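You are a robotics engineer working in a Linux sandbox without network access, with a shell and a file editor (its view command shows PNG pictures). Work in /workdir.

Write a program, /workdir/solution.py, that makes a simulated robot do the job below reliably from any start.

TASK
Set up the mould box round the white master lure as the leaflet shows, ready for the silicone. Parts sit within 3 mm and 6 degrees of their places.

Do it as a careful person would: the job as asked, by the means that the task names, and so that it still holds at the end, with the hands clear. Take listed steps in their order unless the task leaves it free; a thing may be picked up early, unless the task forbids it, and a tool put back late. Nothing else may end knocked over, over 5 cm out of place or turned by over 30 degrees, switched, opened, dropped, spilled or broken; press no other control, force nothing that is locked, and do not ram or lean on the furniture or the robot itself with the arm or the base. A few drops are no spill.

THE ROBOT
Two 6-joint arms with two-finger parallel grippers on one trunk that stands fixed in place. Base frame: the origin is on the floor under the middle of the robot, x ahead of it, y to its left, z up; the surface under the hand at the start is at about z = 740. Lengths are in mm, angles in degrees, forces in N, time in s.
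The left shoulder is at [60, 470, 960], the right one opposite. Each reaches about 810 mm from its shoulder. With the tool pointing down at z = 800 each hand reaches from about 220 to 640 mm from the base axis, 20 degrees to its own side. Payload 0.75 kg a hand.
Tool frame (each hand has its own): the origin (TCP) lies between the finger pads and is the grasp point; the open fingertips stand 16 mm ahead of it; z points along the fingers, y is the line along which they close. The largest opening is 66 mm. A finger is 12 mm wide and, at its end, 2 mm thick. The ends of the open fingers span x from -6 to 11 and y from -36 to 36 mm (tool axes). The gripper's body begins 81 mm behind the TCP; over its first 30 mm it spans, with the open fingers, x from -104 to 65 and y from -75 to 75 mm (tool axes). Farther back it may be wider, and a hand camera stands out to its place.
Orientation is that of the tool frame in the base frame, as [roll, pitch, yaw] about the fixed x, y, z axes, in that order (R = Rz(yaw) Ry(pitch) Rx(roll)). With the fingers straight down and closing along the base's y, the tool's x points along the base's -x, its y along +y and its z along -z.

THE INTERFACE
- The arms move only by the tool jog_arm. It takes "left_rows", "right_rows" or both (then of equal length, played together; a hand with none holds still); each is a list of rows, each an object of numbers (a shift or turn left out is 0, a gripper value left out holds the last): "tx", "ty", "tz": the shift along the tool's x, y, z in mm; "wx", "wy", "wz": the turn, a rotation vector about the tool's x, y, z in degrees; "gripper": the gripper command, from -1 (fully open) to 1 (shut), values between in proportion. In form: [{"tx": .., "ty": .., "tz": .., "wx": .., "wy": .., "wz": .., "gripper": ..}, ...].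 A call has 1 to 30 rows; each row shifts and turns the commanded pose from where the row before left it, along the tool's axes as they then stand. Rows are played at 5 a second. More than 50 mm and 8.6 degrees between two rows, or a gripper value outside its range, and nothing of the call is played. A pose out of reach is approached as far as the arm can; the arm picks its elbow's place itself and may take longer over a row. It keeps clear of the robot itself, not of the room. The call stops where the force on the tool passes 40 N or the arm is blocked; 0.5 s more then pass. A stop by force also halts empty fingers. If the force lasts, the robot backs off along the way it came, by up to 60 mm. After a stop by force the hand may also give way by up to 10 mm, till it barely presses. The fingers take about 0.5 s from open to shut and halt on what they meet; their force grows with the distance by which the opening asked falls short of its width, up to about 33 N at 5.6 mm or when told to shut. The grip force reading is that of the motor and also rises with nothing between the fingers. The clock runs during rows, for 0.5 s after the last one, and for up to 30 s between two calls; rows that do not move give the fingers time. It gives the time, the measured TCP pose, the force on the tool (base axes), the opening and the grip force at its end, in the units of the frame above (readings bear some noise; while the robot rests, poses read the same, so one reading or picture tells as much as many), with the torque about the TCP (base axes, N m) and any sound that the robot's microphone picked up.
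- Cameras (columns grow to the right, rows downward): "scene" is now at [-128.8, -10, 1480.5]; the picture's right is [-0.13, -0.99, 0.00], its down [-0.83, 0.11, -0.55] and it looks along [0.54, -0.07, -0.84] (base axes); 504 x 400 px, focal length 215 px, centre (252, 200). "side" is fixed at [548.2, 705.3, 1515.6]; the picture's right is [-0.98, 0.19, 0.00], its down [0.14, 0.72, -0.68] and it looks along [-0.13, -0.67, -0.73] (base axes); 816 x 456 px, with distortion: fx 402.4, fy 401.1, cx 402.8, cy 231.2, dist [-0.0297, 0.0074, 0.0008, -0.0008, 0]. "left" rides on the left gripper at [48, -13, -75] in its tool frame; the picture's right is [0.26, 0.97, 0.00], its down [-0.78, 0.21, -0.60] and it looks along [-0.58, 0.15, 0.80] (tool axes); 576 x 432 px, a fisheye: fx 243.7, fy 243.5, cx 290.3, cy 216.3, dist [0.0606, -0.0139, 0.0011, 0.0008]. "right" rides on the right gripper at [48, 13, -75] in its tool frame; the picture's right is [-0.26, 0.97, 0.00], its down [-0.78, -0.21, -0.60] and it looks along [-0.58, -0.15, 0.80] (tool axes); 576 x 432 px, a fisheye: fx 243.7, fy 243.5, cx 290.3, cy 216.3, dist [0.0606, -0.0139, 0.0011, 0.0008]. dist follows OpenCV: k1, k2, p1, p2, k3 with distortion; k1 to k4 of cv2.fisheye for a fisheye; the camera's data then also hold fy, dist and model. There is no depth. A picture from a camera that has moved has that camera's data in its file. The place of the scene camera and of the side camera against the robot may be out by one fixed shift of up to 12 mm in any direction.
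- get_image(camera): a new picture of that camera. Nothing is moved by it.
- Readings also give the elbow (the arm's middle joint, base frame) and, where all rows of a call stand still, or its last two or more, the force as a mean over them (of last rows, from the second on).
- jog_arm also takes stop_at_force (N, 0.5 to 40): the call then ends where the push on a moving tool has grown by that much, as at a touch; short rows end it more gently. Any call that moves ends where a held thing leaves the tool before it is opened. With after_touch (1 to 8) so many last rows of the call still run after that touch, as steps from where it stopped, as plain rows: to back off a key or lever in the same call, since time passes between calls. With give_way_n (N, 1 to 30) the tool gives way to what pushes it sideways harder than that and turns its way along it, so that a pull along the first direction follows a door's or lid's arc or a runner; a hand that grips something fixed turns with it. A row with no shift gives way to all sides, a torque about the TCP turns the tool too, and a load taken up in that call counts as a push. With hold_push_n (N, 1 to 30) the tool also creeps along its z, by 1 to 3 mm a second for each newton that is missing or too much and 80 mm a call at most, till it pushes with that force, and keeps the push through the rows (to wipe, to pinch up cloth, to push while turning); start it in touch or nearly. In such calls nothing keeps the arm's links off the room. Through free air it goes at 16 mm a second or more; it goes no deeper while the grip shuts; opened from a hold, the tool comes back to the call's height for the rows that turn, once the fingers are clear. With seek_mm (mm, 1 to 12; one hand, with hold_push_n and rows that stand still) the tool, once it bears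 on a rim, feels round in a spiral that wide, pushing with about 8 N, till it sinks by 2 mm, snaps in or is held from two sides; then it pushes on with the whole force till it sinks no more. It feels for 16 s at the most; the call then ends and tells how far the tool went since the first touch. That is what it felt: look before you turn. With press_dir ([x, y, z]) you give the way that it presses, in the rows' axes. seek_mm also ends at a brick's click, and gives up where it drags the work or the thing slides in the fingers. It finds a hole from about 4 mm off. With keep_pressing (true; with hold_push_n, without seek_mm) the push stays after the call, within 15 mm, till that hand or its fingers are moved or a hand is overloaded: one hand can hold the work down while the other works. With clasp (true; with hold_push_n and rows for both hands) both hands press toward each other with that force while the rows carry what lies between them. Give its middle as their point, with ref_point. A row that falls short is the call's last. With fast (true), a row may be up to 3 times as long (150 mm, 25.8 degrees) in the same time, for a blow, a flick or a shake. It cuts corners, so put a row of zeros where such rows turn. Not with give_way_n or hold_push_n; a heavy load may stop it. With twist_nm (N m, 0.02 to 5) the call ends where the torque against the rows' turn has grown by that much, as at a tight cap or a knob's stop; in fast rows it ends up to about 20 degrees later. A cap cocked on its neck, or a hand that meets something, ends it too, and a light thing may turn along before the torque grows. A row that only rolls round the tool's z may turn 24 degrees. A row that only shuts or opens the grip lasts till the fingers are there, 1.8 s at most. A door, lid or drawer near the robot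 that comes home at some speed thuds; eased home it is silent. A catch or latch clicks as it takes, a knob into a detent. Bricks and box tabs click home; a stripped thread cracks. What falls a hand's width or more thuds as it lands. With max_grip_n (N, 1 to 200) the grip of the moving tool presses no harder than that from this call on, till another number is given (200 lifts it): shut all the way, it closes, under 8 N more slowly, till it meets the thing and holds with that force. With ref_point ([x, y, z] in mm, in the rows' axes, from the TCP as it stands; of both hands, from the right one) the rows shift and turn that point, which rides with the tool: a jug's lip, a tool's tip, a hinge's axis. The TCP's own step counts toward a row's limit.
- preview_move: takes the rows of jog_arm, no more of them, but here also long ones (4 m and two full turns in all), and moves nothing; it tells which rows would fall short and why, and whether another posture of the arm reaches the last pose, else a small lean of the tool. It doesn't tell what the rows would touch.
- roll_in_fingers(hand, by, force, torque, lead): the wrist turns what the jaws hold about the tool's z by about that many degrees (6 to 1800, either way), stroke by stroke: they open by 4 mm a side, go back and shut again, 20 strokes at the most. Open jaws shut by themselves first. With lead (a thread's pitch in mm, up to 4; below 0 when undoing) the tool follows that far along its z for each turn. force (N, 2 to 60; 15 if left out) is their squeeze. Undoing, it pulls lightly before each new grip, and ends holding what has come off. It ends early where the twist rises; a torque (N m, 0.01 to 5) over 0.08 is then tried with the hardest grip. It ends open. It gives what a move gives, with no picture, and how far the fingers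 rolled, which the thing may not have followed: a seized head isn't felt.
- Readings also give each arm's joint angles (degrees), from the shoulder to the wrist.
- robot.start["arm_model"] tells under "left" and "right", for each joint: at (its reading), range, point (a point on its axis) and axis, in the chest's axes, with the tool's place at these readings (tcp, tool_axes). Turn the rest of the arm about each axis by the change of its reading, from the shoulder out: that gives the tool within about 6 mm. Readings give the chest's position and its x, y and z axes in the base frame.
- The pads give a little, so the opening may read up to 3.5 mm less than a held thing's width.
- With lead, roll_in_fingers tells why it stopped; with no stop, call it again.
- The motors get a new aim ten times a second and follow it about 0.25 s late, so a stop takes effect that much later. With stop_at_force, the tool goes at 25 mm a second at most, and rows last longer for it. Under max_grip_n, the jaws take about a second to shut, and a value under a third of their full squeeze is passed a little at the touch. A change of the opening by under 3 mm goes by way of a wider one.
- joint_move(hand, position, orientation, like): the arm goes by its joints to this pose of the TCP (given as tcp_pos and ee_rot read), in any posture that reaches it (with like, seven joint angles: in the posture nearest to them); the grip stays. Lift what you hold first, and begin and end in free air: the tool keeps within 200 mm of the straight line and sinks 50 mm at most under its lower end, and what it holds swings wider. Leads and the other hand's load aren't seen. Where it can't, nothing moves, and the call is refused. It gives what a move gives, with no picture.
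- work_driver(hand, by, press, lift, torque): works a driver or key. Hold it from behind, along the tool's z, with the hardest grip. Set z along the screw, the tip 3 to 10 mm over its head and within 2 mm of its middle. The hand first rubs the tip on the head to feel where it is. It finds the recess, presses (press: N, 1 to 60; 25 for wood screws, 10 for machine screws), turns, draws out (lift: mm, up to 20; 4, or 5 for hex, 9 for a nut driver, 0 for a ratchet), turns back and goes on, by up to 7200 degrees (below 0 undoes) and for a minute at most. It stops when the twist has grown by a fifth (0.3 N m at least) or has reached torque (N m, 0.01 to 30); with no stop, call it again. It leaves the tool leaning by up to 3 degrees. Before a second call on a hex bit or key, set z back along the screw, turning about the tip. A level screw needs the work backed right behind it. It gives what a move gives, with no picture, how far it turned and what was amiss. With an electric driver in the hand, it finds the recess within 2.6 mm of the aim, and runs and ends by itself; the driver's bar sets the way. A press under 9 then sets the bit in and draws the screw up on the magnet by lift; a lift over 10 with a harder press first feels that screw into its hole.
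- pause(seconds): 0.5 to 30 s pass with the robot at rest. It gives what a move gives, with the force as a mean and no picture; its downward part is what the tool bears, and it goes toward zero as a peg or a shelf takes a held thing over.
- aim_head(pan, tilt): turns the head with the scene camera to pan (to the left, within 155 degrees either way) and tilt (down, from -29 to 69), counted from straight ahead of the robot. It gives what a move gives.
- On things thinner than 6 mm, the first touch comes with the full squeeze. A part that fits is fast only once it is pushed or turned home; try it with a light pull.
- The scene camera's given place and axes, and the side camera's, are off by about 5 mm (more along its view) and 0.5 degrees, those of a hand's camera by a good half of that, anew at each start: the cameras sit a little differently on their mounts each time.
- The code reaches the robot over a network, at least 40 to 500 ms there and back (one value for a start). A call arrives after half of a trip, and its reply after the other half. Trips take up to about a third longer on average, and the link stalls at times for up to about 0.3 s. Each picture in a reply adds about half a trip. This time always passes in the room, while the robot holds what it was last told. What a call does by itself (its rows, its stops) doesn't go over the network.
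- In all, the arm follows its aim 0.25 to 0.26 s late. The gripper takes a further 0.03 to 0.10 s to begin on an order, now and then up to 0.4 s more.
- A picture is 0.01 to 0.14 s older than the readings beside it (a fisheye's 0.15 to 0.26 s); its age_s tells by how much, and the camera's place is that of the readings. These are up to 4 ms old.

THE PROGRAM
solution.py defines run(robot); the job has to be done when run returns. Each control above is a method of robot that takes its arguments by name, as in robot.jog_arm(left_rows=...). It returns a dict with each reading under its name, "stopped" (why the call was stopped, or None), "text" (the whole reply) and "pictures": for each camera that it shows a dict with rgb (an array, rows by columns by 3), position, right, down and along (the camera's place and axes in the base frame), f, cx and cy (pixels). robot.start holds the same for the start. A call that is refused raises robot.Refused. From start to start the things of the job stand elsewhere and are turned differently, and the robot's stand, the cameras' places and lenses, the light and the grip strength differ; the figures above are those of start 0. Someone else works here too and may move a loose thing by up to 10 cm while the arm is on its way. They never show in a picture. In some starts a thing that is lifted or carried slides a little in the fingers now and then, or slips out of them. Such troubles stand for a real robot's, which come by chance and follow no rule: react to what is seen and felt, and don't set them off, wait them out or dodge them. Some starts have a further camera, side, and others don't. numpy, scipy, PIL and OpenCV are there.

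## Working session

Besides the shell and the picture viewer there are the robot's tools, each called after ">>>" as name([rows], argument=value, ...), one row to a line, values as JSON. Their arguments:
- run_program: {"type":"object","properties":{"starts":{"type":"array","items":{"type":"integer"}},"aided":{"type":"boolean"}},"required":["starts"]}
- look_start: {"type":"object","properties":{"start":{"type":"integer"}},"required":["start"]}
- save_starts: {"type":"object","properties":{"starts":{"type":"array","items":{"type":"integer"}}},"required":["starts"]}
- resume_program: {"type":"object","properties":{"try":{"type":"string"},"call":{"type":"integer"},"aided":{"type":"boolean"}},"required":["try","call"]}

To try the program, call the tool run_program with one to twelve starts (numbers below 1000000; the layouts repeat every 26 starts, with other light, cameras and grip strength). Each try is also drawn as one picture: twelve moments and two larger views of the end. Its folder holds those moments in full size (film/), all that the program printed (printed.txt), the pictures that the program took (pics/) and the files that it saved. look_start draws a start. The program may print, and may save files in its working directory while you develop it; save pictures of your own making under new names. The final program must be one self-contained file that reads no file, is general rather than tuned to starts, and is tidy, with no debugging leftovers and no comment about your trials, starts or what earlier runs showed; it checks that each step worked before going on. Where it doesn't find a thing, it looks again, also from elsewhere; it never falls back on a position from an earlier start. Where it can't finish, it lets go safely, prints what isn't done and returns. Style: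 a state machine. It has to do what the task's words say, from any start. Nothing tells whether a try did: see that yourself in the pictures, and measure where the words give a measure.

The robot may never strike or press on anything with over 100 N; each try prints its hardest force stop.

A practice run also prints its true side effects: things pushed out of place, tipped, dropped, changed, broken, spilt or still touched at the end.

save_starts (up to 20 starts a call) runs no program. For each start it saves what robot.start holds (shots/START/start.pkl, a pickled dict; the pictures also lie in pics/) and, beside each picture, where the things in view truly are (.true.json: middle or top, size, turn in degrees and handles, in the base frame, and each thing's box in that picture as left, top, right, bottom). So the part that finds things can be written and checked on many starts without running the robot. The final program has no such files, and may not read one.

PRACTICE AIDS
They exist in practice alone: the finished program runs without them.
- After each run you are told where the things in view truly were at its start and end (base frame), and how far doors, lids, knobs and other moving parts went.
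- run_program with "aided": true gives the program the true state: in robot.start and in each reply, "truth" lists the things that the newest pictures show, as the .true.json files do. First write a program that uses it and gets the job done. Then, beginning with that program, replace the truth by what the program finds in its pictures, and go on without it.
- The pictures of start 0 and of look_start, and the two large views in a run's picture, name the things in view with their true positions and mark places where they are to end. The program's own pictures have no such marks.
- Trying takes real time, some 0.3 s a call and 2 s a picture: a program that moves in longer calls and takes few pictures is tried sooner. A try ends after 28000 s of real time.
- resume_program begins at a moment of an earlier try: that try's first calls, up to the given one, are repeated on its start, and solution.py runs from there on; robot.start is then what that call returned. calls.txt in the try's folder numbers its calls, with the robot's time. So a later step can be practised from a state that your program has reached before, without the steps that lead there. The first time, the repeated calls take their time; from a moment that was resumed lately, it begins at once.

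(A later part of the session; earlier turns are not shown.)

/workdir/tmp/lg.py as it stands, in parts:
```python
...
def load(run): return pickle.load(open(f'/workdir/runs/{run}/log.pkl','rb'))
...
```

```bash
cd /workdir; cat tmp/ev.py; cat tmp/h3.py; cat > tmp/c1.py <<'E'
import pickle,sys,numpy as np
np.set_printoptions(suppress=True,linewidth=200,precision=1)
ev=pickle.load(open('runs/%s/ev.pkl'%sys.argv[1],'rb')); a,b=map(int,sys.argv[2:4]); h=sys.argv[4]
for e in ev:
    if e[0]=='call' and a<=e[1]<=b:
        r=e[4]
        if h+'_tcp_pos' in r: print(e[1],e[2],r['clock'],r[h+'_tcp_pos'],r[h+'_ee_rot'],'o',r[h+'_opening'],'g',r[h+'_grasp_force'],'F',r[h+'_wrist_force'],r['stopped'])
        else: print(e[1],e[2])
E
python3 tmp/c1.py 013_start17 88 96 left; echo; python3 tmp/c1.py 013_start17 114 123 left; echo; python3 tmp/c1.py 013_start22 112 120 left;echo;  python3 tmp/c1.py 013_start1 78 86 left
```

```text
"""usage: ev.py RUN p1 p2 ... [z=zoom r=radius]  -> tmp/a.png : logged views with the fits drawn"""
import sys; sys.path.insert(0,'/workdir/tmp')
from lib import *
class FakeArm:
    def __init__(s,hand,mount,tint): s.hand,s.mount,s.tint=hand,mount,tint
    def place_view(s,v): return v
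SH={n:k.shape for n,k in KINDS.items()}|LANDMARKS|{'room':ROOM,'leaflet':LEAFLET}
def events(run): return pickle.load(open(f'/workdir/runs/{run}/ev.pkl','rb'))
def mkview(e):
    _,n,hand,joints,opening,P,mount,tint,jpg,(f,c,d),truth=e
    v=View(dict(rgb=cv2.imdecode(jpg,1),f=f[0],fy=f[1],cx=c[0],cy=c[1],model='fisheye',dist=d,right=P[:3,0],down=P[:3,1],along=P[:3,2],position=P[:3,3]))
    v.arm,v.joints,v.opening,v.mount,v.n,v.truth=FakeArm(hand,mount,tint),joints,opening,mount,n,truth
    return v
def views_of(ev): return {e[1]:e for e in ev if e[0]=='view'}
def show(spec,out='/workdir/tmp/a.png',r=None,cols=3,plain=False,size=480):
    ims,labs=[],[]
    for run,ns in spec:
        ev=events(run); V=views_of(ev)
        for n in ns:
            if n not in V: continue
            v=mkview(V[n]); last={}
            for e in ev:
                if e[0]=='match' and e[1]==n and e[2]: last[e[2]]=e
            items=[] if plain else [(SH[k],v.pose@inv(e[7])@e[4]) for k,e in last.items()]
            if r: ims.append(zoom(v,items,apply(v.tool,TIP),r,size))
            else:
                im=None
                for i,it in enumerate(items): im=draw(v,[it],1,im,[(255,0,255),(0,255,255),(0,255,0),(255,255,0)][i%4])
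                ims.append(im if im is not None else draw(v,[],1))
            labs.append(f'{run} p{n} {v.arm.hand} '+' '.join('%s %.2f/%d'%(k,e[5],e[6]) for k,e in last.items()))
    sheet(ims,out,cols,labs)
if __name__=='__main__':
    spec,kw=[],{}
    for a in sys.argv[1:]:
        if '=' in a: k,x=a.split('='); kw[k]=eval(x)
        elif 'start' in a: spec.append((a,[]))
        else: spec[-1][1].append(int(a))
    show(spec,**kw)
import sys; sys.path.insert(0,'/workdir/tmp')
from ev import *
for run in sys.argv[2:]:
    ev=events(run); last=None; out=[]
    for e in ev:
        if e[0]=='view':
            t=[t for t in e[10] if sys.argv[1] in t['name']]
            if t:
                s=(t[0]['centre'],t[0].get('turn'),t[0].get('tilt'))
                if s!=last: out.append('p%d %s'%(e[1],s)); last=s
    print(run,*out[:14])
88 jog_arm 200.4 [353.4, 265.4, 816.2] [-179.4, -7.4, 92.3] o 52.1 g 0.0 F [2.1, 0.6, 2.6] None
89 jog_arm 202.0 [356.1, 266.0, 801.7] [-179.7, -8.5, 91.6] o 52.1 g 0.1 F [-5.2, 4.4, 3.6] None
90 jog_arm 203.6 [356.4, 265.0, 788.8] [-179.8, -8.6, 91.8] o 52.1 g 0.1 F [-0.1, 0.1, 3.7] None
91 jog_arm 204.8 [356.8, 264.3, 776.7] [-179.8, -8.6, 91.6] o 52.1 g 0.1 F [-0.8, 0.5, 3.1] None
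92 jog_arm 206.0 [358.2, 264.1, 772.8] [-180.0, -8.3, 91.7] o 52.1 g 0.0 F [0.6, -1.8, 3.4] None
93 get_image
94 jog_arm 208.0 [358.2, 264.5, 772.6] [179.8, -8.4, 91.9] o 33.8 g 28.2 F [1.2, -2.8, 9.2] None
95 jog_arm 209.5 [360.7, 262.1, 788.3] [179.1, -7.9, 92.1] o 0.0 g 21.7 F [-2.0, 1.4, 2.7] stopped in row 4 (left hand): the held thing left the tool; the commanded pose is now the measured one
96 jog_arm 211.1 [360.7, 262.1, 787.5] [179.2, -7.9, 92.1] o 8.1 g 0.1 F [-2.5, 1.1, 2.6] None

114 jog_arm 259.5 [367.1, 265.2, 816.7] [-179.3, -7.1, 93.0] o 52.1 g 0.0 F [-0.9, 0.9, 2.4] None
115 jog_arm 260.9 [367.3, 266.1, 800.4] [179.9, -9.0, 92.9] o 52.1 g 0.0 F [2.5, -1.0, 4.5] None
116 jog_arm 262.2 [366.3, 266.8, 785.9] [179.7, -9.5, 93.1] o 52.1 g 0.1 F [1.6, 0.3, 4.0] None
117 jog_arm 263.4 [366.4, 267.2, 775.8] [179.7, -9.7, 93.1] o 52.1 g 0.0 F [-0.7, 0.9, 2.9] None
118 jog_arm 264.6 [366.7, 267.2, 770.5] [179.7, -9.7, 93.0] o 52.1 g 0.1 F [-1.1, 0.0, 2.2] None
119 get_image
120 jog_arm 266.7 [367.3, 266.9, 770.0] [179.5, -9.5, 93.1] o 35.0 g 28.0 F [3.5, -3.3, 11.2] None
121 jog_arm 268.7 [366.4, 265.7, 814.6] [179.1, -9.3, 93.4] o 35.0 g 27.9 F [-0.3, 1.1, -7.1] None
122 get_image
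123 jog_arm 275.4 [502.2, 433.6, 805.0] [-176.5, -10.7, -177.5] o 35.0 g 27.5 F [2.1, 0.9, 2.3] None

112 jog_arm 224.6 [686.3, 335.2, 805.7] [-175.9, 17.0, -175.5] o 52.0 g 0.0 F [7.1, -1.9, 1.6] None
113 jog_arm 225.7 [684.7, 334.5, 794.2] [-175.7, 16.7, -175.5] o 52.0 g 0.1 F [-17.2, 3.9, 2.0] None
114 jog_arm 226.9 [687.6, 335.3, 785.1] [-176.0, 17.0, -175.7] o 52.0 g 0.1 F [-17.4, 3.2, 3.1] None
115 jog_arm 228.3 [686.6, 334.8, 773.1] [-175.7, 17.1, -175.5] o 52.0 g 0.1 F [4.9, -1.7, 1.8] None
116 jog_arm 229.3 [687.8, 335.3, 767.7] [-175.9, 17.4, -175.6] o 52.0 g 0.1 F [4.2, -1.1, 2.0] None
117 get_image
118 jog_arm 231.0 [688.0, 335.1, 768.1] [-175.8, 17.5, -175.5] o 32.8 g 33.5 F [-2.3, 0.7, 6.8] None
119 jog_arm 232.2 [692.9, 333.7, 786.7] [-175.1, 19.1, -175.3] o 0.0 g 25.4 F [3.6, -0.9, 2.0] stopped in row 4 (left hand): the held thing left the tool; the commanded pose is now the measured one
120 jog_arm 233.6 [692.6, 334.2, 786.4] [-175.3, 19.0, -175.4] o 8.1 g 0.1 F [-13.8, 3.4, 0.6] None

78 jog_arm 193.4 [697.6, 178.5, 794.5] [179.6, 40.8, 142.5] o 61.1 g 0.0 F [3.6, -1.6, 3.0] None
79 jog_arm 194.6 [697.6, 181.7, 784.5] [178.4, 42.1, 141.4] o 61.1 g 0.1 F [1.5, -0.8, 2.8] None
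80 jog_arm 196.1 [697.5, 179.1, 768.8] [178.3, 42.1, 141.3] o 61.1 g 0.0 F [-14.2, 4.9, 4.7] None
81 jog_arm 197.3 [697.0, 179.9, 759.6] [179.0, 42.0, 141.6] o 61.1 g 0.0 F [-14.0, 4.3, 4.7] None
82 jog_arm 198.4 [697.2, 179.8, 754.2] [178.8, 42.1, 141.4] o 61.1 g 0.1 F [-14.5, 4.8, 5.3] None
83 get_image
84 jog_arm 200.3 [698.2, 179.0, 755.2] [178.8, 42.6, 141.2] o 29.1 g 25.3 F [-11.4, 2.8, 4.4] None
85 jog_arm 201.8 [702.5, 176.8, 790.9] [178.4, 44.2, 140.9] o 0.0 g 19.5 F [-1.5, -0.1, 3.1] stopped in row 5 (left hand): the held thing left the tool; the commanded pose is now the measured one
86 jog_arm 203.4 [702.7, 176.4, 790.6] [178.4, 44.4, 140.9] o 8.0 g 0.0 F [2.6, -1.7, 2.3] None
```

```bash
cd /workdir; for s in 0 5 11 12 13; do echo == $s; cut -c1-260 runs/013_start$s/log.txt | grep -v tuck | tail -n +9; done
```

```text
== 0
 162.5 c61 SEARCH CHOOSE p25
 162.5 c61 CHOOSE bed [427.7 194.7 756.6] -> [0.0 0.0] l tilt-25 o66[ 0  0 -1] l tilt-25 o66[ 0  0 -1]
 172.8 c63 APPROACH GRASP p26 0.95/371 [427.9 194.5 756.7] [428.0, 194.0, 757.0]
 181.8 c71 GRASP p28 hold [ 0.9  0.1  1.3  0.1  0.4 -0.1] 0.93/299 o57.6 F 32.9
 188.9 c73   obs p29 [-2.2  2.2 41.6  0.3  0.5 -0.2] 1.00/102 hold [ 1.2  0.0  1.0 -0.1  0.4 -0.2] 0.93/297 o57.6 TRUE [-3.0  3.0 41.0] t1
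 191.0 c75   obs p30 [ 0.5  0.8 10.3  0.1  0.6 -0.1] 0.99/127 hold [ 1.4  0.0  0.8 -0.3  0.1 -0.2] 0.90/297 o57.6 TRUE [-2.0  2.0 10.0] t0
 202.3 c85   judge bed True 0.94/371 [ 0.2 -0.6  0.2 -0.5  0.4  0.1] [0.9 0.7] 0.99/227 TRUE [1.0 0.0 0.0] t0
 202.3 c85 CHECK bed p31 0.94/371 TRUE [0.9 0.3 0.0] t0
 202.3 c85 CHOOSE lure [657.9 264.9 750.3] -> [-9.5  1.7] l tilt-23 SKEW[ 11.8   1.5 -27.5] o63[-10   0  -1] l tilt-25 o52[-10   0  -1] r tilt0 o52[-10   0  -1] r tilt0 o46[-10   0  -1]
 215.4 c88 APPROACH GRASP p32 0.87/158 [654.8 265.4 748.7] [657.0, 262.0, 749.0]
 225.6 c97 GRASP p34 hold [ 0.7  0.8  5.5 -4.4  0.5  6.7] 0.72/131 o32.6 F 26.4
 242.1 c105 SET_DOWN CHECK p35
 242.1 c106 CHECK lure p36 0.89/156 TRUE [1.4 3.7 1.4] t2
 242.1 c106 CHOOSE lure [283.9  63.6 747.8] -> [-9.5  1.7] r tilt1 o52[-10   0  -1] r tilt0 o46[-10   0  -1]
 253.4 c109 APPROACH GRASP p37 0.88/157 [285.0  67.8 748.4] [284.0, 66.0, 749.0]
 263.6 c118 GRASP p39 hold [ 0.4 -0.3 -1.5 -0.0 -0.1 -0.2] 0.81/142 o35.0 F 32.8
 268.2 c120   obs p40 [-1.1 -1.2 46.0  0.2 -0.3 -0.2] 0.97/128 hold [ 0.5 -0.2 -1.8  0.1  0.2 -0.1] 0.81/142 o35.0 TRUE [ 0.6 -1.5 45.0] t1
 270.3 c122   obs p41 [-0.7 -0.8 15.1  0.0 -0.0 -0.0] 1.00/114 hold [ 0.8  0.1 -2.2  0.2  0.1  0.0] 0.82/142 o35.0 TRUE [ 0.6 -0.5 15.0] t0
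 272.3 c123     hover [ 0.1 -0.1 10.0 -0.1 -0.1 -0.0]
 274.3 c125     sink  [ 1.0  0.6  1.0 -0.0 -0.1 -0.0] F [-4.4, -5.2, 11.1]
 278.7 c128   judge lure True 0.90/137 [ 1.1  1.0  0.0 -0.7 -2.3  0.3] [1.9 2.1] 0.99/151 TRUE [ 1.6  1.5 -1.0] t2
 278.7 c128 CHECK lure p42 0.90/137 TRUE [ 1.6  1.5 -1.0] t2
 278.7 c128 CHOOSE wedge [518.9 438.1 749.1] -> [83.9  0.0] l tilt-5 o33[2 0 0] l tilt-5 o27[2 0 0]
 289.0 c132 APPROACH GRASP p43 0.68/100 [518.6 437.1 749.0] [520.0, 436.0, 750.0]
 298.8 c141 GRASP p45 hold [-0.0  0.4 -0.2 -0.0 -0.1  0.2] 0.80/92 o16.7 F 33.0
 305.4 c143   obs p46 [-0.5  1.8 44.0  0.2 -0.1 -0.1] 0.98/87 hold [ 0.0  0.4 -0.3 -0.1 -0.0  0.3] 0.67/93 o16.7 TRUE [-1.6  3.0 45.5] t0
 307.1 c145   obs p47 [-0.5  0.0 13.1  0.2  0.1 -0.2] 0.99/76 hold [ 0.1  0.4 -0.5 -0.1  0.1  0.4] 0.76/94 o16.7 TRUE [-1.6  2.0 14.5] t0
 312.9 c148     hover [ 1.8  0.1  9.6 -0.3 -0.1 -0.1]
 313.9 c149     sink  [ 1.2  0.1  4.4  0.1 -0.3 -0.1] F [-7.5, 14.7, 4.8]
 313.9 c150   obs p48 [ 1.3  0.1  4.5  0.1 -0.2 -0.3] 0.98/72 hold [ 0.1  0.4 -0.6 -0.1  0.1  0.6] 0.67/79 o16.7 TRUE [-0.6  1.0  6.5] t0
 319.6 c153     hover [ 1.3  0.8  9.4  0.0 -0.1  0.1]
 320.6 c154     sink  [ 1.4 -0.1  4.4 -0.1 -0.1  0.2] F [5.0, -8.1, 10.2]
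 320.6 c155   obs p49 [ 1.1  0.3  4.3 -0.2 -0.1  0.1] 0.99/69 hold [ 0.1  0.4 -0.7 -0.2  0.1  0.6] 0.66/76 o16.7 TRUE [0.4 1.0 6.5] t0
 326.3 c158     hover [ 0.5 -0.7 10.8 -0.1  0.2  0.1]
 327.3 c159     sink  [ 0.8 -0.1  4.4  0.2  0.0  0.0] F [-3.3, 6.8, 6.3]
 327.3 c160   obs p50 [ 1.0 -0.4  4.6  0.1  0.0  0.0] 1.00/71 hold [ 0.0  0.4 -0.8 -0.2  0.1  0.6] 0.69/96 o16.7 TRUE [-0.6  1.0  6.5] t0
 329.4 c161     hover [-0.2  0.4  9.4  0.1  0.0 -0.0]
 330.4 c162     sink  [ 0.4 -0.8  4.5 -0.1 -0.1 -0.1] F [3.9, -8.5, 11.8]
 330.4 c162 TIME UP
== 5
  79.8 c41 CHOOSE bed [363.4 314.4 756.2] -> [0.0 0.0] l tilt-11 o66[ 0  0 -1] l tilt-10 o66[ 0  0 -1]
 118.3 c44 APPROACH GRASP p18 0.96/334 [362.5 313.9 756.7] [366.0, 312.0, 757.0]
 127.8 c52 GRASP p20 hold [ 0.6 -0.0  0.6  0.3  0.0  0.2] 0.94/290 o57.6 F 33.1
 135.9 c55   obs p21 [-1.6  0.5 42.8  0.3  0.1  0.1] 0.99/41 hold [ 0.4 -0.1  0.3  0.3  0.1  0.2] 0.97/291 o57.6 TRUE [-1.0  3.0 43.0] t1
 138.1 c57   obs p22 [-0.5  1.2 10.6  0.2  0.7  0.0] 1.00/98 hold [ 0.4 -0.1  0.2  0.2  0.1  0.1] 0.97/291 o57.6 TRUE [-1.0  4.0 11.0] t0
 150.1 c67   judge bed False 0.94/344 [ 2.2 -1.2  2.2 -0.8 -1.3 -0.0] [2.7 3.8] 0.96/195 TRUE [ 2.0 -1.0  3.0] t3
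 150.1 c67 CHECK SETBACK the bed does not sit in its place p23
 152.6 c69 RECOVER CHOOSE p23
 166.7 c74 INSPECT CHOOSE p25
 166.7 c74 CHOOSE bed [349.2 -80.4 770.4] -> [0.0 0.0] r tilt-1 o66[ 0  0 -1] r tilt0 o66[ 0  0 -1]
 170.4 c76 APPROACH GRASP p26 0.93/316 [348.7 -78.1 770.9] [348.0, -81.0, 771.0]
 179.4 c84 GRASP p28 hold [-1.3  0.1 -0.9  0.5  0.1  0.1] 0.92/281 o57.8 F 32.9
 181.9 c86   obs p29 [-1.4 -0.5 43.3  0.0 -0.0 -0.3] 1.00/29 hold [-1.3  0.0 -0.7  0.7 -0.1  0.1] 0.86/283 o57.8 TRUE [ 0.0 -3.0 43.0] t1
 184.2 c88   obs p30 [ 1.0 -2.8 10.1 -0.1 -0.5  0.3] 1.00/90 hold [-1.3  0.0 -0.8  1.1  0.1  0.1] 0.91/281 o57.8 TRUE [ 2.0 -3.0 11.0] t1
 196.1 c98   judge bed True 0.98/317 [ 0.5  0.2 -0.1 -0.1  0.0 -0.0] [0.6 0.0] 0.99/160 TRUE [0.0 0.0 0.0] t0
 196.1 c98 CHECK bed p31 0.98/317 TRUE [-0.3 -0.1  0.0] t0
 196.1 c98 CHOOSE lure [511.1 132.9 755.0] -> [-9.5  1.7] l tilt-2 o52[-10   0  -1] l tilt5 o52[-10   0  -1] l tilt-5 o52[-10   0  -1] l tilt-5 o46[-10   0  -1]
 207.6 c101 APPROACH GRASP p32 0.78/152 [512.2 132.0 754.6] [513.0, 129.0, 753.0]
 217.6 c110 GRASP p34 hold [-1.3  0.4 -3.7  0.0  0.1  0.6] 0.75/119 o34.7 F 32.8
 230.1 c117 SET_DOWN CHECK p35
 230.1 c118 CHECK lure p36 0.91/148 TRUE [ 3.2 -3.9 -0.6] t2
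 230.1 c118 CHOOSE lure [548.8 434.6 749.8] -> [-9.5  1.7] l tilt-3 o52[-10   0  -1] l tilt-5 o46[-10   0  -1]
 235.4 c121 APPROACH GRASP p37 0.76/158 [548.0 434.7 750.1] [551.0, 430.0, 749.0]
 245.6 c130 GRASP p39 hold [-0.5  0.2 -2.2 -0.0 -0.2  0.2] 0.82/125 o34.7 F 32.9
 258.7 c137 SET_DOWN CHECK p40
 258.7 c138 CHECK lure p41 0.82/158 TRUE [ 3.1 -1.5 -0.4] t2
 258.7 c138 CHOOSE lure [389.9 237.2 758.6] -> [-9.5  1.7] l tilt-3 o52[-10   0  -1] l tilt-5 o46[-10   0  -1]
 262.7 c141 APPROACH GRASP p42 0.76/158 [389.8 237.4 758.7] [392.0, 235.0, 758.0]
 273.1 c150 GRASP p44 hold [-1.2  0.1 -0.9  0.0  0.2 -0.1] 0.82/127 o34.9 F 32.8
 278.8 c152   obs p45 [-0.8  0.2 38.7  0.5  0.5  0.1] 1.00/96 hold [-1.2  0.2 -1.1 -0.0  0.1 -0.1] 0.81/127 o34.9 TRUE [-0.7  1.5 38.0] t2
 280.5 c154   obs p46 [-0.6  1.0 16.7  0.7  0.5 -0.3] 1.00/97 hold [-1.3  0.2 -1.1 -0.1  0.1 -0.0] 0.85/127 o34.9 TRUE [-0.7  2.5 16.0] t2
 286.5 c157     hover [-1.6  1.6  8.4  0.2  0.2  0.2]
 288.9 c159     sink  [ 0.3 -1.0  0.5 -0.1 -0.2 -0.2] F [3.7, -6.2, 7.6]
 293.1 c162   judge lure True 0.86/158 [ 0.0  0.9 -0.2  0.4 -0.1  0.3] [1.0 0.2] 1.00/129 TRUE [ 0.3  0.5 -1.0] t2
 293.1 c162 CHECK lure p47 0.86/158 TRUE [ 0.3  0.5 -1.0] t2
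 293.1 c162 CHOOSE wedge [458.6 -88.8 749.9] -> [83.9  0.0] r tilt0 o33[2 0 0] r tilt0 o27[2 0 0]
 303.6 c165 APPROACH GRASP p48 0.75/94 [459.1 -89.0 749.6] [459.0, -92.0, 750.0]
 314.2 c174 GRASP p50 hold [-0.2  0.0 -0.2  0.1  0.6  0.1] 0.81/99 o15.8 F 33.0
 320.5 c176   obs p51 [ 1.5 -4.3 46.0  2.1  0.5 -0.4] 0.93/173 hold [ 2.9  0.0 -0.2 -0.7 -1.3  0.4] 0.72/100 o14.6 TRUE [ 1.7 -4.5 45.5] t4
 322.6 c178   obs p52 [ 0.3 -0.8 14.0 -0.2  0.2  0.1] 0.94/164 hold [ 2.9 -0.0 -0.3 -0.7 -1.2  0.4] 0.71/101 o14.6 TRUE [ 0.7 -0.5 14.5] t2
 324.6 c179     hover [ 0.5  0.6  9.2 -0.1 -0.1 -0.0]
 326.7 c181     sink  [-0.1  0.3  0.6 -0.0 -0.1 -0.0] F [0.7, -0.6, 10.3]
 330.0 c184   judge wedge True 0.62/88 [ 0.8 -0.1  0.1 -0.2  0.0 -0.2] [0.8 0.2] 0.91/185 TRUE [-0.0  0.5  0.5] t0
 330.0 c184 CHECK wedge p53 0.62/88 TRUE [-0.0  0.5  0.5] t0
 333.3 c185 TIME UP
== 11
  86.8 c41 CHOOSE bed [665.4 286.8 754.0] -> [0.0 0.0] l tilt24 SKEW[ 9.1 -0.0 -4.2] o66[ 0  0 -1] l tilt25 o66[ 0  0 -1] r tilt-10 o66[ 0  0 -1] r tilt-10 o66[ 0  0 -1]
 126.7 c44 APPROACH GRASP p18 0.95/295 [665.2 286.4 753.7] [665.0, 291.0, 753.0]
 137.1 c52 GRASP p20 hold [-2.1  0.2  0.0 -9.0  0.0  4.2] 0.92/303 o59.0 F 32.7
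 149.5 c59 SET_DOWN CHECK p21
 149.5 c60 CHECK bed p22 0.98/295 TRUE [-0.6 -0.0 -0.9] t4
 149.5 c60 CHOOSE bed [665.8 285.1 754.2] -> [0.0 0.0] l tilt24 SKEW[ 9.1 -0.0 -4.2] o66[ 0  0 -1] l tilt25 o66[ 0  0 -1] r tilt-10 o66[ 0  0 -1] r tilt-10 o66[ 0  0 -1]
 153.7 c62 APPROACH GRASP p23 0.98/289 [665.6 285.3 753.8] [665.0, 289.0, 753.0]
 165.0 c70 GRASP p25 hold [-1.4  0.3  0.0 -8.9  0.1  4.2] 0.92/302 o58.8 F 33.4
 177.5 c77 SET_DOWN CHECK p26
 177.5 c78 CHECK bed p27 0.96/292 TRUE [-0.9  0.6 -0.7] t4
 177.5 c78 CHOOSE bed [666.1 284.5 753.9] -> [0.0 0.0] l tilt24 SKEW[ 9.1 -0.0 -4.2] o66[ 0  0 -1] l tilt25 o66[ 0  0 -1] r tilt-10 o66[ 0  0 -1] r tilt-10 o66[ 0  0 -1]
 181.5 c80 APPROACH GRASP p28 0.97/289 [666.1 284.9 753.9] [665.0, 289.0, 753.0]
 191.5 c88 GRASP p30 hold [-1.1  0.3 -1.9 -8.8  0.4  3.7] 0.92/301 o58.9 F 32.7
 203.4 c95 SET_DOWN CHECK p31
 203.4 c96 CHECK bed p32 0.96/290 TRUE [-0.9  0.7 -0.7] t4
 203.4 c96 CHOOSE bed [666.1 283.4 754.0] -> [0.0 0.0] l tilt24 SKEW[ 9.1 -0.0 -4.2] o66[ 0  0 -1] l tilt25 o66[ 0  0 -1] r tilt-10 o66[ 0  0 -1] r tilt-10 o66[ 0  0 -1]
 207.0 c98 APPROACH GRASP p33 0.97/289 [665.8 283.5 753.9] [665.0, 288.0, 753.0]
 216.8 c106 GRASP p35 hold [-1.5  0.3  0.2 -9.2  0.2  4.1] 0.93/302 o59.0 F 33.1
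 228.4 c113 SET_DOWN CHECK p36
 228.4 c114 CHECK bed p37 0.98/291 TRUE [-0.0  0.7 -0.6] t4
 228.4 c114 CHOOSE bed [666.2 283.4 753.9] -> [0.0 0.0] l tilt24 SKEW[ 9.1 -0.0 -4.2] o66[ 0  0 -1] l tilt25 o66[ 0  0 -1] r tilt-10 o66[ 0  0 -1] r tilt-10 o66[ 0  0 -1]
 232.2 c116 APPROACH GRASP p38 0.97/289 [666.4 283.3 754.0] [666.0, 288.0, 753.0]
 242.6 c124 GRASP p40 hold [-1.1  0.3  1.1 -9.2 -0.0  4.2] 0.94/303 o58.9 F 33.0
 258.3 c131 SET_DOWN CHECK p41
 258.3 c132 CHECK bed p42 0.43/284 TRUE [ 1.7  0.5 10.4] t7
 258.3 c132 CHOOSE bed [397.5 -54.4 748.9] -> [0.0 0.0] r tilt-10 o66[ 0  0 -1] r tilt-10 o66[ 0  0 -1]
 269.5 c135 APPROACH GRASP p43 0.43/325 [402.5 -53.3 749.8] [399.0, -50.0, 759.0]
 280.1 c143 GRASP p45 hold [ 1.8 -0.1 -8.0 -1.9 -5.4 -0.8] 0.95/280 o57.7 F 31.5
 292.5 c150 SET_DOWN CHECK p46
 292.5 c151 CHECK bed p47 0.96/344 TRUE [-0.1 -0.8 -0.2] t0
 292.5 c151 CHOOSE bed [408.3 -49.1 748.4] -> [0.0 0.0] r tilt-10 o66[ 0  0 -1] r tilt-10 o66[ 0  0 -1]
 295.3 c153 APPROACH GRASP p48 0.98/329 [408.2 -49.2 748.2] [408.0, -46.0, 748.0]
 305.4 c161 GRASP p50 hold [ 1.6 -0.0  0.8 -0.0  0.5  0.2] 0.96/271 o57.6 F 33.0
 314.2 c164   obs p51 [-0.1 -1.5 42.0 -0.1  0.0  0.2] 1.00/92 hold [ 1.7  0.0  0.7 -0.0  0.5  0.2] 0.98/271 o57.6 TRUE [-1.0 -1.0 42.0] t1
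 316.3 c166   obs p52 [ 0.5  0.8 11.3 -0.1 -0.2  0.0] 1.00/100 hold [ 1.8  0.1  0.6 -0.0  0.4  0.2] 0.98/271 o57.6 TRUE [-2.0  1.0 10.0] t1
 329.8 c176   judge bed True 0.97/333 [-0.1  0.3 -0.1  0.1  0.2  0.0] [0.3 0.1] 1.00/174 TRUE [0.0 1.0 0.0] t0
 329.8 c176 CHECK bed p53 0.97/333 TRUE [0.1 0.9 0.0] t0
 329.8 c176 CHOOSE lure [469.5 303.0 758.6] -> [-9.5  1.7] l tilt-5 o52[-10   0  -1] l tilt0 o52[-10   0  -1] r tilt-5 o52[-10   0  -1] r tilt-5 o46[-10   0  -1]
 336.2 c177 TIME UP
== 12
  77.8 c41 CHOOSE bed [396.1 368.8 758.5] -> [0.0 0.0] l tilt-10 o66[ 0  0 -1] l tilt-10 o66[ 0  0 -1]
 111.8 c44 APPROACH GRASP p18 1.00/333 [396.7 368.9 756.9] [400.0, 370.0, 757.0]
 121.2 c52 GRASP p20 hold [ 0.3  0.1 -0.7  0.1 -0.1  0.2] 0.98/288 o57.9 F 24.0
 130.3 c55   obs p21 [-1.8  1.2 40.0  0.7  0.4 -0.0] 0.98/87 hold [ 0.1  0.0 -0.8  0.1 -0.0  0.2] 0.97/288 o57.9 TRUE [-1.0  3.0 40.0] t1
 132.4 c57   obs p22 [0.4 1.0 8.5 0.0 0.3 0.1] 0.99/117 hold [ 0.1  0.0 -1.0 -0.0 -0.2  0.2] 0.95/289 o57.9 TRUE [1.0 3.0 9.0] t0
 144.8 c67   judge bed True 0.98/343 [-0.3  0.6 -0.2 -0.4  0.2  0.0] [0.7 0.1] 0.99/180 TRUE [0.0 0.0 0.0] t0
 144.8 c67 CHECK bed p23 0.98/343 TRUE [ 0.1 -0.3  0.0] t0
 144.8 c67 CHOOSE lure [736.0 354.1 750.0] -> [-9.5  1.7] l tilt32 SKEW[-15.8  -1.9 -25.4] o63[-10   0   1] l tilt35 o46[-10   0   1]
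 154.1 c69 APPROACH GRASP p24 0.84/158 [733.2 353.9 750.1] [738.0, 354.0, 749.0]
 165.6 c78 GRASP p26 hold [-0.4 -0.0 14.3  4.7 18.5  0.6] 0.62/124 o31.7 F 20.1
 172.3 c80   obs p27 [ -4.3  -3.1  55.8  -7.3 -17.5  -5.0] 1.00/106 hold [-8.8 -1.3  7.8  6.5 -1.2  4.9] 0.57/101 o31.7 TRUE [-7.2 -3.2 55.0] t25
 175.6 c82   obs p28 [-1.8  2.3 13.8  0.0  0.1 -0.1] 0.95/120 hold [-8.8 -1.2  7.6  6.5 -1.3  4.9] 0.66/106 o31.7 TRUE [-4.2  1.8 14.0] t14
 181.6 c85     hover [ 0.2 -0.6 11.8 -0.0  0.2  0.2]
 183.8 c87     sink  [ 1.5 -0.9  0.7 -0.3 -0.2 -0.0] F [-1.7, 2.0, 4.4]
 187.1 c90   judge lure True 0.85/137 [ 0.6  1.0 -0.0  0.6  1.5 -1.2] [2.2 1.4] 0.97/143 TRUE [ 0.8  0.8 -1.0] t2
 187.1 c90 CHECK lure p29 0.85/137 TRUE [ 0.8  0.8 -1.0] t2
 187.1 c90 CHOOSE wedge [370.5 157.6 758.9] -> [83.9  0.0] l tilt-30 o33[2 0 0] l tilt-35 o27[2 0 0]
 193.0 c93 APPROACH GRASP p30 0.57/125 [370.8 157.2 760.0] [374.0, 158.0, 759.0]
 203.5 c102 GRASP p32 hold [-1.3  0.1  1.5 -1.1  1.6  1.5] 0.74/104 o15.4 F 23.7
 210.6 c104   obs p33 [-2.5 -0.2 41.0  0.5  0.7  0.3] 0.95/147 hold [-1.3  0.1  1.6 -1.2  1.7  1.1] 0.81/120 o15.4 TRUE [-2.4  2.1 41.5] t2
 212.5 c106   obs p34 [ 1.0  0.4 20.6 -3.3 -8.4  0.3] 0.97/112 hold [ 1.2 -0.2 -2.2 -0.4 10.2  1.6] 0.84/119 o15.4 TRUE [ 0.6  3.1 16.5] t3
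 215.2 c107    ! jog_arm None left hand out of reach, approached as far as the arm can: row 8 (row 8: joint 2 at its end (1 is at the shoulder); short by 12.0 mm and 1.0 degrees) / left joints allow a turn about the tool's z of: [20.0, -330.0]
 215.2 c107 SEAT SETBACK the hand was stopped p34
 218.6 c109 RECOVER CARRY p34
 235.4 c117 SET_DOWN CHECK p35
 235.4 c118 CHECK wedge p36 0.67/112 TRUE [-0.3 -0.3 -0.9] t0
 254.0 c125   judge bed True 0.83/701 [ 0.0  0.1  0.4  0.4 -0.1 -0.0] [0.2 0.8] 0.92/268 TRUE [ 0.1 -0.3  0.0] t0
 254.0 c125   judge lure True 0.93/231 [ 1.0  1.1  0.1  0.5  1.5 -1.3] [2.5 1.5] 0.92/268 TRUE [ 0.8  0.8 -1.0] t2
 254.0 c125 INSPECT CHOOSE p38
 254.0 c125 CHOOSE wedge [341.1 414.1 751.1] -> [83.9  0.0] l tilt-34 o33[2 0 0] l tilt-35 o27[2 0 0]
 259.3 c127 APPROACH GRASP p39 0.80/133 [341.1 414.0 751.5] [344.0, 415.0, 750.0]
 270.0 c136 GRASP p41 hold [ 1.0  0.1 -0.0 -0.2 -0.0 -0.2] 0.93/104 o14.7 F 23.8
 278.3 c139   obs p42 [-0.5 -0.3 42.4 -0.1  0.5  0.2] 0.97/122 hold [ 1.1  0.1  0.0 -0.3 -0.2 -0.5] 0.82/102 o15.0 TRUE [-0.4  2.1 40.5] t1
 280.2 c141   obs p43 [ 2.0  0.1 15.0  0.0  0.2  0.4] 0.98/105 hold [ 1.1  0.1 -0.0 -0.4 -0.4 -0.7] 0.83/121 o15.0 TRUE [ 1.6  3.1 13.5] t1
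 282.5 c142     hover [ 0.1  0.4  9.7  0.1 -0.2 -0.1]
 283.8 c143     sink  [ 1.1 -0.5  7.7 -0.1 -0.4 -0.1] F [-11.9, 14.9, 7.3]
 283.8 c144   obs p44 [ 1.0 -0.5  7.8 -0.3 -0.1  0.1] 0.99/107 hold [ 1.2  0.1 -0.0 -0.5 -0.6 -1.0] 0.85/110 o15.0 TRUE [0.6 2.1 6.5] t1
 286.1 c145     hover [ 0.6  0.3 10.7 -0.1 -0.0 -0.1]
 287.4 c146     sink  [ 1.1 -2.2  6.9 -0.3 -0.4  0.1] F [-6.0, 8.4, 5.6]
 287.4 c147   obs p45 [ 1.1 -2.0  6.9 -0.4 -0.1  0.2] 0.99/106 hold [ 1.2  0.1 -0.1 -0.6 -0.8 -1.2] 0.91/110 o15.0 TRUE [0.6 1.1 5.5] t1
 293.4 c150     hover [ 0.6  0.9  9.2  0.1 -0.1  0.1]
 294.4 c151     sink  [ 1.0 -0.5  7.5 -0.2 -0.3  0.0] F [-2.9, 2.8, 5.4]
 294.4 c152   obs p46 [ 0.9 -0.6  7.4 -0.2 -0.1  0.1] 0.99/107 hold [ 1.2  0.1 -0.1 -0.6 -0.9 -1.3] 0.86/106 o14.7 TRUE [0.6 2.1 6.5] t1
 298.8 c154     hover [-0.2  0.4  7.6  0.1 -0.2 -0.1]
 300.1 c155     sink  [ 2.0 -1.1  7.3 -0.4  0.1  0.2] F [-7.7, 10.4, 5.0]
 300.1 c156   obs p47 [ 1.8 -1.0  7.6 -0.4  0.3  0.2] 0.99/106 hold [ 1.2  0.1 -0.1 -0.7 -1.1 -1.4] 0.86/106 o14.7 TRUE [1.6 1.1 6.5] t1
 302.4 c157     hover [-1.3 -0.3  8.6  0.2 -0.1  0.0]
 303.5 c158     sink  [-0.5 -1.0  7.7 -0.2  0.1 -0.1] F [-12.2, 11.9, 7.3]
 303.5 c159   obs p48 [-0.2 -1.1  7.4 -0.2  0.3 -0.0] 0.99/107 hold [ 1.2  0.1 -0.1 -0.7 -1.3 -1.5] 0.88/106 o14.7 TRUE [-0.4  2.1  6.5] t1
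 305.9 c160     hover [ 0.2 -0.5  7.4  0.0  0.3 -0.1]
 307.0 c161     sink  [ 1.5 -1.0  7.4 -0.1 -0.1 -0.2] F [-5.4, 5.8, 6.9]
 307.0 c162   obs p49 [ 1.2 -1.2  7.5 -0.1  0.0 -0.2] 0.99/107 hold [ 1.2  0.1 -0.1 -0.8 -1.4 -1.5] 0.86/106 o14.7 TRUE [0.6 1.1 5.5] t1
 313.4 c165     hover [-1.0  1.5  8.6  0.1 -0.1  0.2]
 314.8 c166     sink  [ 0.5 -0.6  7.6 -0.3 -0.2  0.1] F [-9.4, 10.9, 5.4]
 314.8 c167   obs p50 [-0.3 -0.0  7.2 -0.1  0.0  0.2] 1.00/109 hold [ 1.2  0.1 -0.1 -0.8 -1.6 -1.5] 0.82/106 o14.7 TRUE [0.6 2.1 5.5] t1
 319.0 c169     hover [-0.6 -1.3 10.1 -0.2  0.0  0.1]
 321.4 c171     sink  [-0.2 -2.1  1.5 -0.2 -0.2  0.2] F [-3.9, 4.6, 5.0]
 325.0 c174   judge wedge True 0.63/99 [ 0.2  0.0  0.4 -0.5  0.9  0.1] [0.1 0.5] 0.98/126 TRUE [0.6 0.1 0.5] t0
 325.0 c174 CHECK wedge p51 0.63/99 TRUE [0.6 0.1 0.5] t0
 336.9 c178 TIME UP
== 13
  83.2 c41 CHOOSE bed [314.0 -91.7 747.8] -> [0.0 0.0] r tilt0 o66[ 0  0 -1] r tilt0 o66[ 0  0 -1]
 120.2 c44 APPROACH GRASP p18 0.90/296 [314.4 -91.9 747.5] [315.0, -90.0, 748.0]
 129.9 c52 GRASP p20 hold [ 0.8  0.0 -0.4  0.1  0.0 -0.1] 0.89/263 o57.8 F 29.3
 133.9 c54   obs p21 [-1.5 -2.2 40.2 -0.5  0.6 -0.4] 0.99/81 hold [ 0.9  0.0 -0.5  0.2  0.3 -0.1] 0.90/263 o57.8 TRUE [-1.0 -1.0 40.0] t1
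 136.1 c56   obs p22 [ 0.4 -0.7 12.7  0.1  0.0  0.0] 0.99/88 hold [ 1.0  0.0 -0.7  0.2  0.2 -0.1] 0.86/262 o57.8 TRUE [ 1.0  1.0 13.0] t1
 149.9 c66   judge bed False 0.83/290 [ 2.0  3.7  3.1  0.8 -1.3 -0.1] [4.5 4.6] 0.95/152 TRUE [2.0 5.0 3.0] t3
 149.9 c66 CHECK SETBACK the bed does not sit in its place p23
 152.6 c68 RECOVER CHOOSE p23
 164.5 c73 INSPECT CHOOSE p25
 164.5 c73 CHOOSE bed [471.1 -70.0 771.3] -> [0.0 0.0] r tilt2 o66[ 0  0 -1] r tilt0 o66[ 0  0 -1]
 174.1 c76 APPROACH GRASP p26 0.78/293 [471.8 -70.3 771.4] [472.0, -66.0, 771.0]
 183.7 c84 GRASP p28 hold [ 0.2  0.1 -0.1  0.3  0.1  0.1] 0.91/267 o57.8 F 29.8
 186.2 c86   obs p29 [-0.4  0.4 43.0  0.2 -0.2 -0.2] 0.98/29 hold [ 0.3 -0.0 -0.2  0.6  0.2  0.1] 0.86/267 o57.8 TRUE [-1.0  2.0 43.0] t1
 188.5 c88   obs p30 [-0.9 -0.9 10.7  0.2 -0.2  0.1] 0.99/86 hold [ 0.4  0.1 -0.3  0.8  0.1 -0.0] 0.84/265 o57.8 TRUE [-1.0  1.0 11.0] t1
 201.5 c98   judge bed False 0.88/300 [ 0.1  2.4  1.5  1.0 -0.6 -0.0] [2.6 3.3] 0.95/156 TRUE [0.0 4.0 2.0] t1
 201.5 c98 CHECK SETBACK the bed does not sit in its place p31
 204.1 c100 RECOVER CHOOSE p31
 217.1 c105 INSPECT CHOOSE p33
 217.1 c105 CHOOSE bed [469.2 -71.3 769.7] -> [0.0 0.0] r tilt1 o66[ 0  0 -1] r tilt0 o66[ 0  0 -1]
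 221.9 c107 APPROACH GRASP p34 0.81/295 [469.4 -72.1 768.2] [470.0, -67.0, 770.0]
 231.2 c115 GRASP p36 hold [-1.0  0.0 -3.0 -0.2  0.0  0.3] 0.89/267 o57.8 F 30.2
 233.7 c117   obs p37 [-2.2 -0.6 41.6 -0.2  0.4 -0.0] 0.95/53 hold [-0.9  0.0 -3.2 -0.1  0.1  0.3] 0.91/265 o57.8 TRUE [-2.0  1.0 42.0] t1
 236.1 c119   obs p38 [-1.5 -0.7  9.5 -0.1  0.4  0.0] 0.99/87 hold [-0.8  0.0 -3.3 -0.0 -0.0  0.2] 0.85/268 o57.8 TRUE [-1.0  1.0 10.0] t1
 250.0 c129   judge bed False 0.79/295 [ 2.3  3.9  3.1  0.4 -1.3 -0.1] [4.9 4.0] 0.94/153 TRUE [2.0 5.0 3.0] t3
 250.0 c129 CHECK SETBACK the bed does not sit in its place p39
 252.7 c131 RECOVER CHOOSE p39
 265.1 c136 INSPECT CHOOSE p41
 265.1 c136 CHOOSE bed [471.4 -69.8 771.3] -> [0.0 0.0] r tilt1 o66[ 0  0 -1] r tilt0 o66[ 0  0 -1]
 275.9 c139 APPROACH GRASP p42 0.71/293 [472.1 -69.2 771.2] [472.0, -66.0, 771.0]
 285.4 c147 GRASP p44 hold [ 0.2  0.1 -2.1  0.3 -0.7  0.1] 0.89/270 o57.8 F 30.2
 287.9 c149   obs p45 [-0.1 -0.2 41.1  0.0 -0.0 -0.0] 0.99/29 hold [ 0.4  0.0 -2.2  0.6 -0.6  0.0] 0.84/270 o57.8 TRUE [ 0.0  1.0 41.0] t1
 290.3 c151   obs p46 [-0.2 -0.5 12.0  0.2 -0.3  0.0] 0.99/85 hold [ 0.6  0.0 -2.2  0.9 -0.8 -0.0] 0.83/269 o57.8 TRUE [ 0.0  1.0 12.0] t1
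 303.6 c161   judge bed False 0.86/296 [ 2.3  0.4  2.0  0.3 -2.4  0.6] [3.7 3.3] 0.99/156 TRUE [2.0 1.0 2.0] t3
 303.6 c161 CHECK SETBACK the bed does not sit in its place p47
 306.3 c163 RECOVER CHOOSE p47
 314.2 c167 INSPECT CHOOSE p49
 314.2 c167 CHOOSE bed [471.4 -73.3 770.2] -> [0.0 0.0] r tilt-2 o66[ 0  0 -1] r tilt0 o66[ 0  0 -1]
 317.3 c169 APPROACH GRASP p50 0.74/296 [472.0 -73.0 770.3] [472.0, -70.0, 770.0]
 326.9 c177 GRASP p52 hold [ 1.3  0.1  1.3  0.2 -0.2 -0.1] 0.88/264 o57.8 F 29.5
 329.4 c179   obs p53 [-0.0 -0.3 42.7 -0.1  0.1  0.2] 0.95/29 hold [ 1.3  0.0  1.2  0.3 -0.1 -0.1] 0.82/265 o57.8 TRUE [ 0.0  1.0 43.0] t0
 331.8 c180 TIME UP
```

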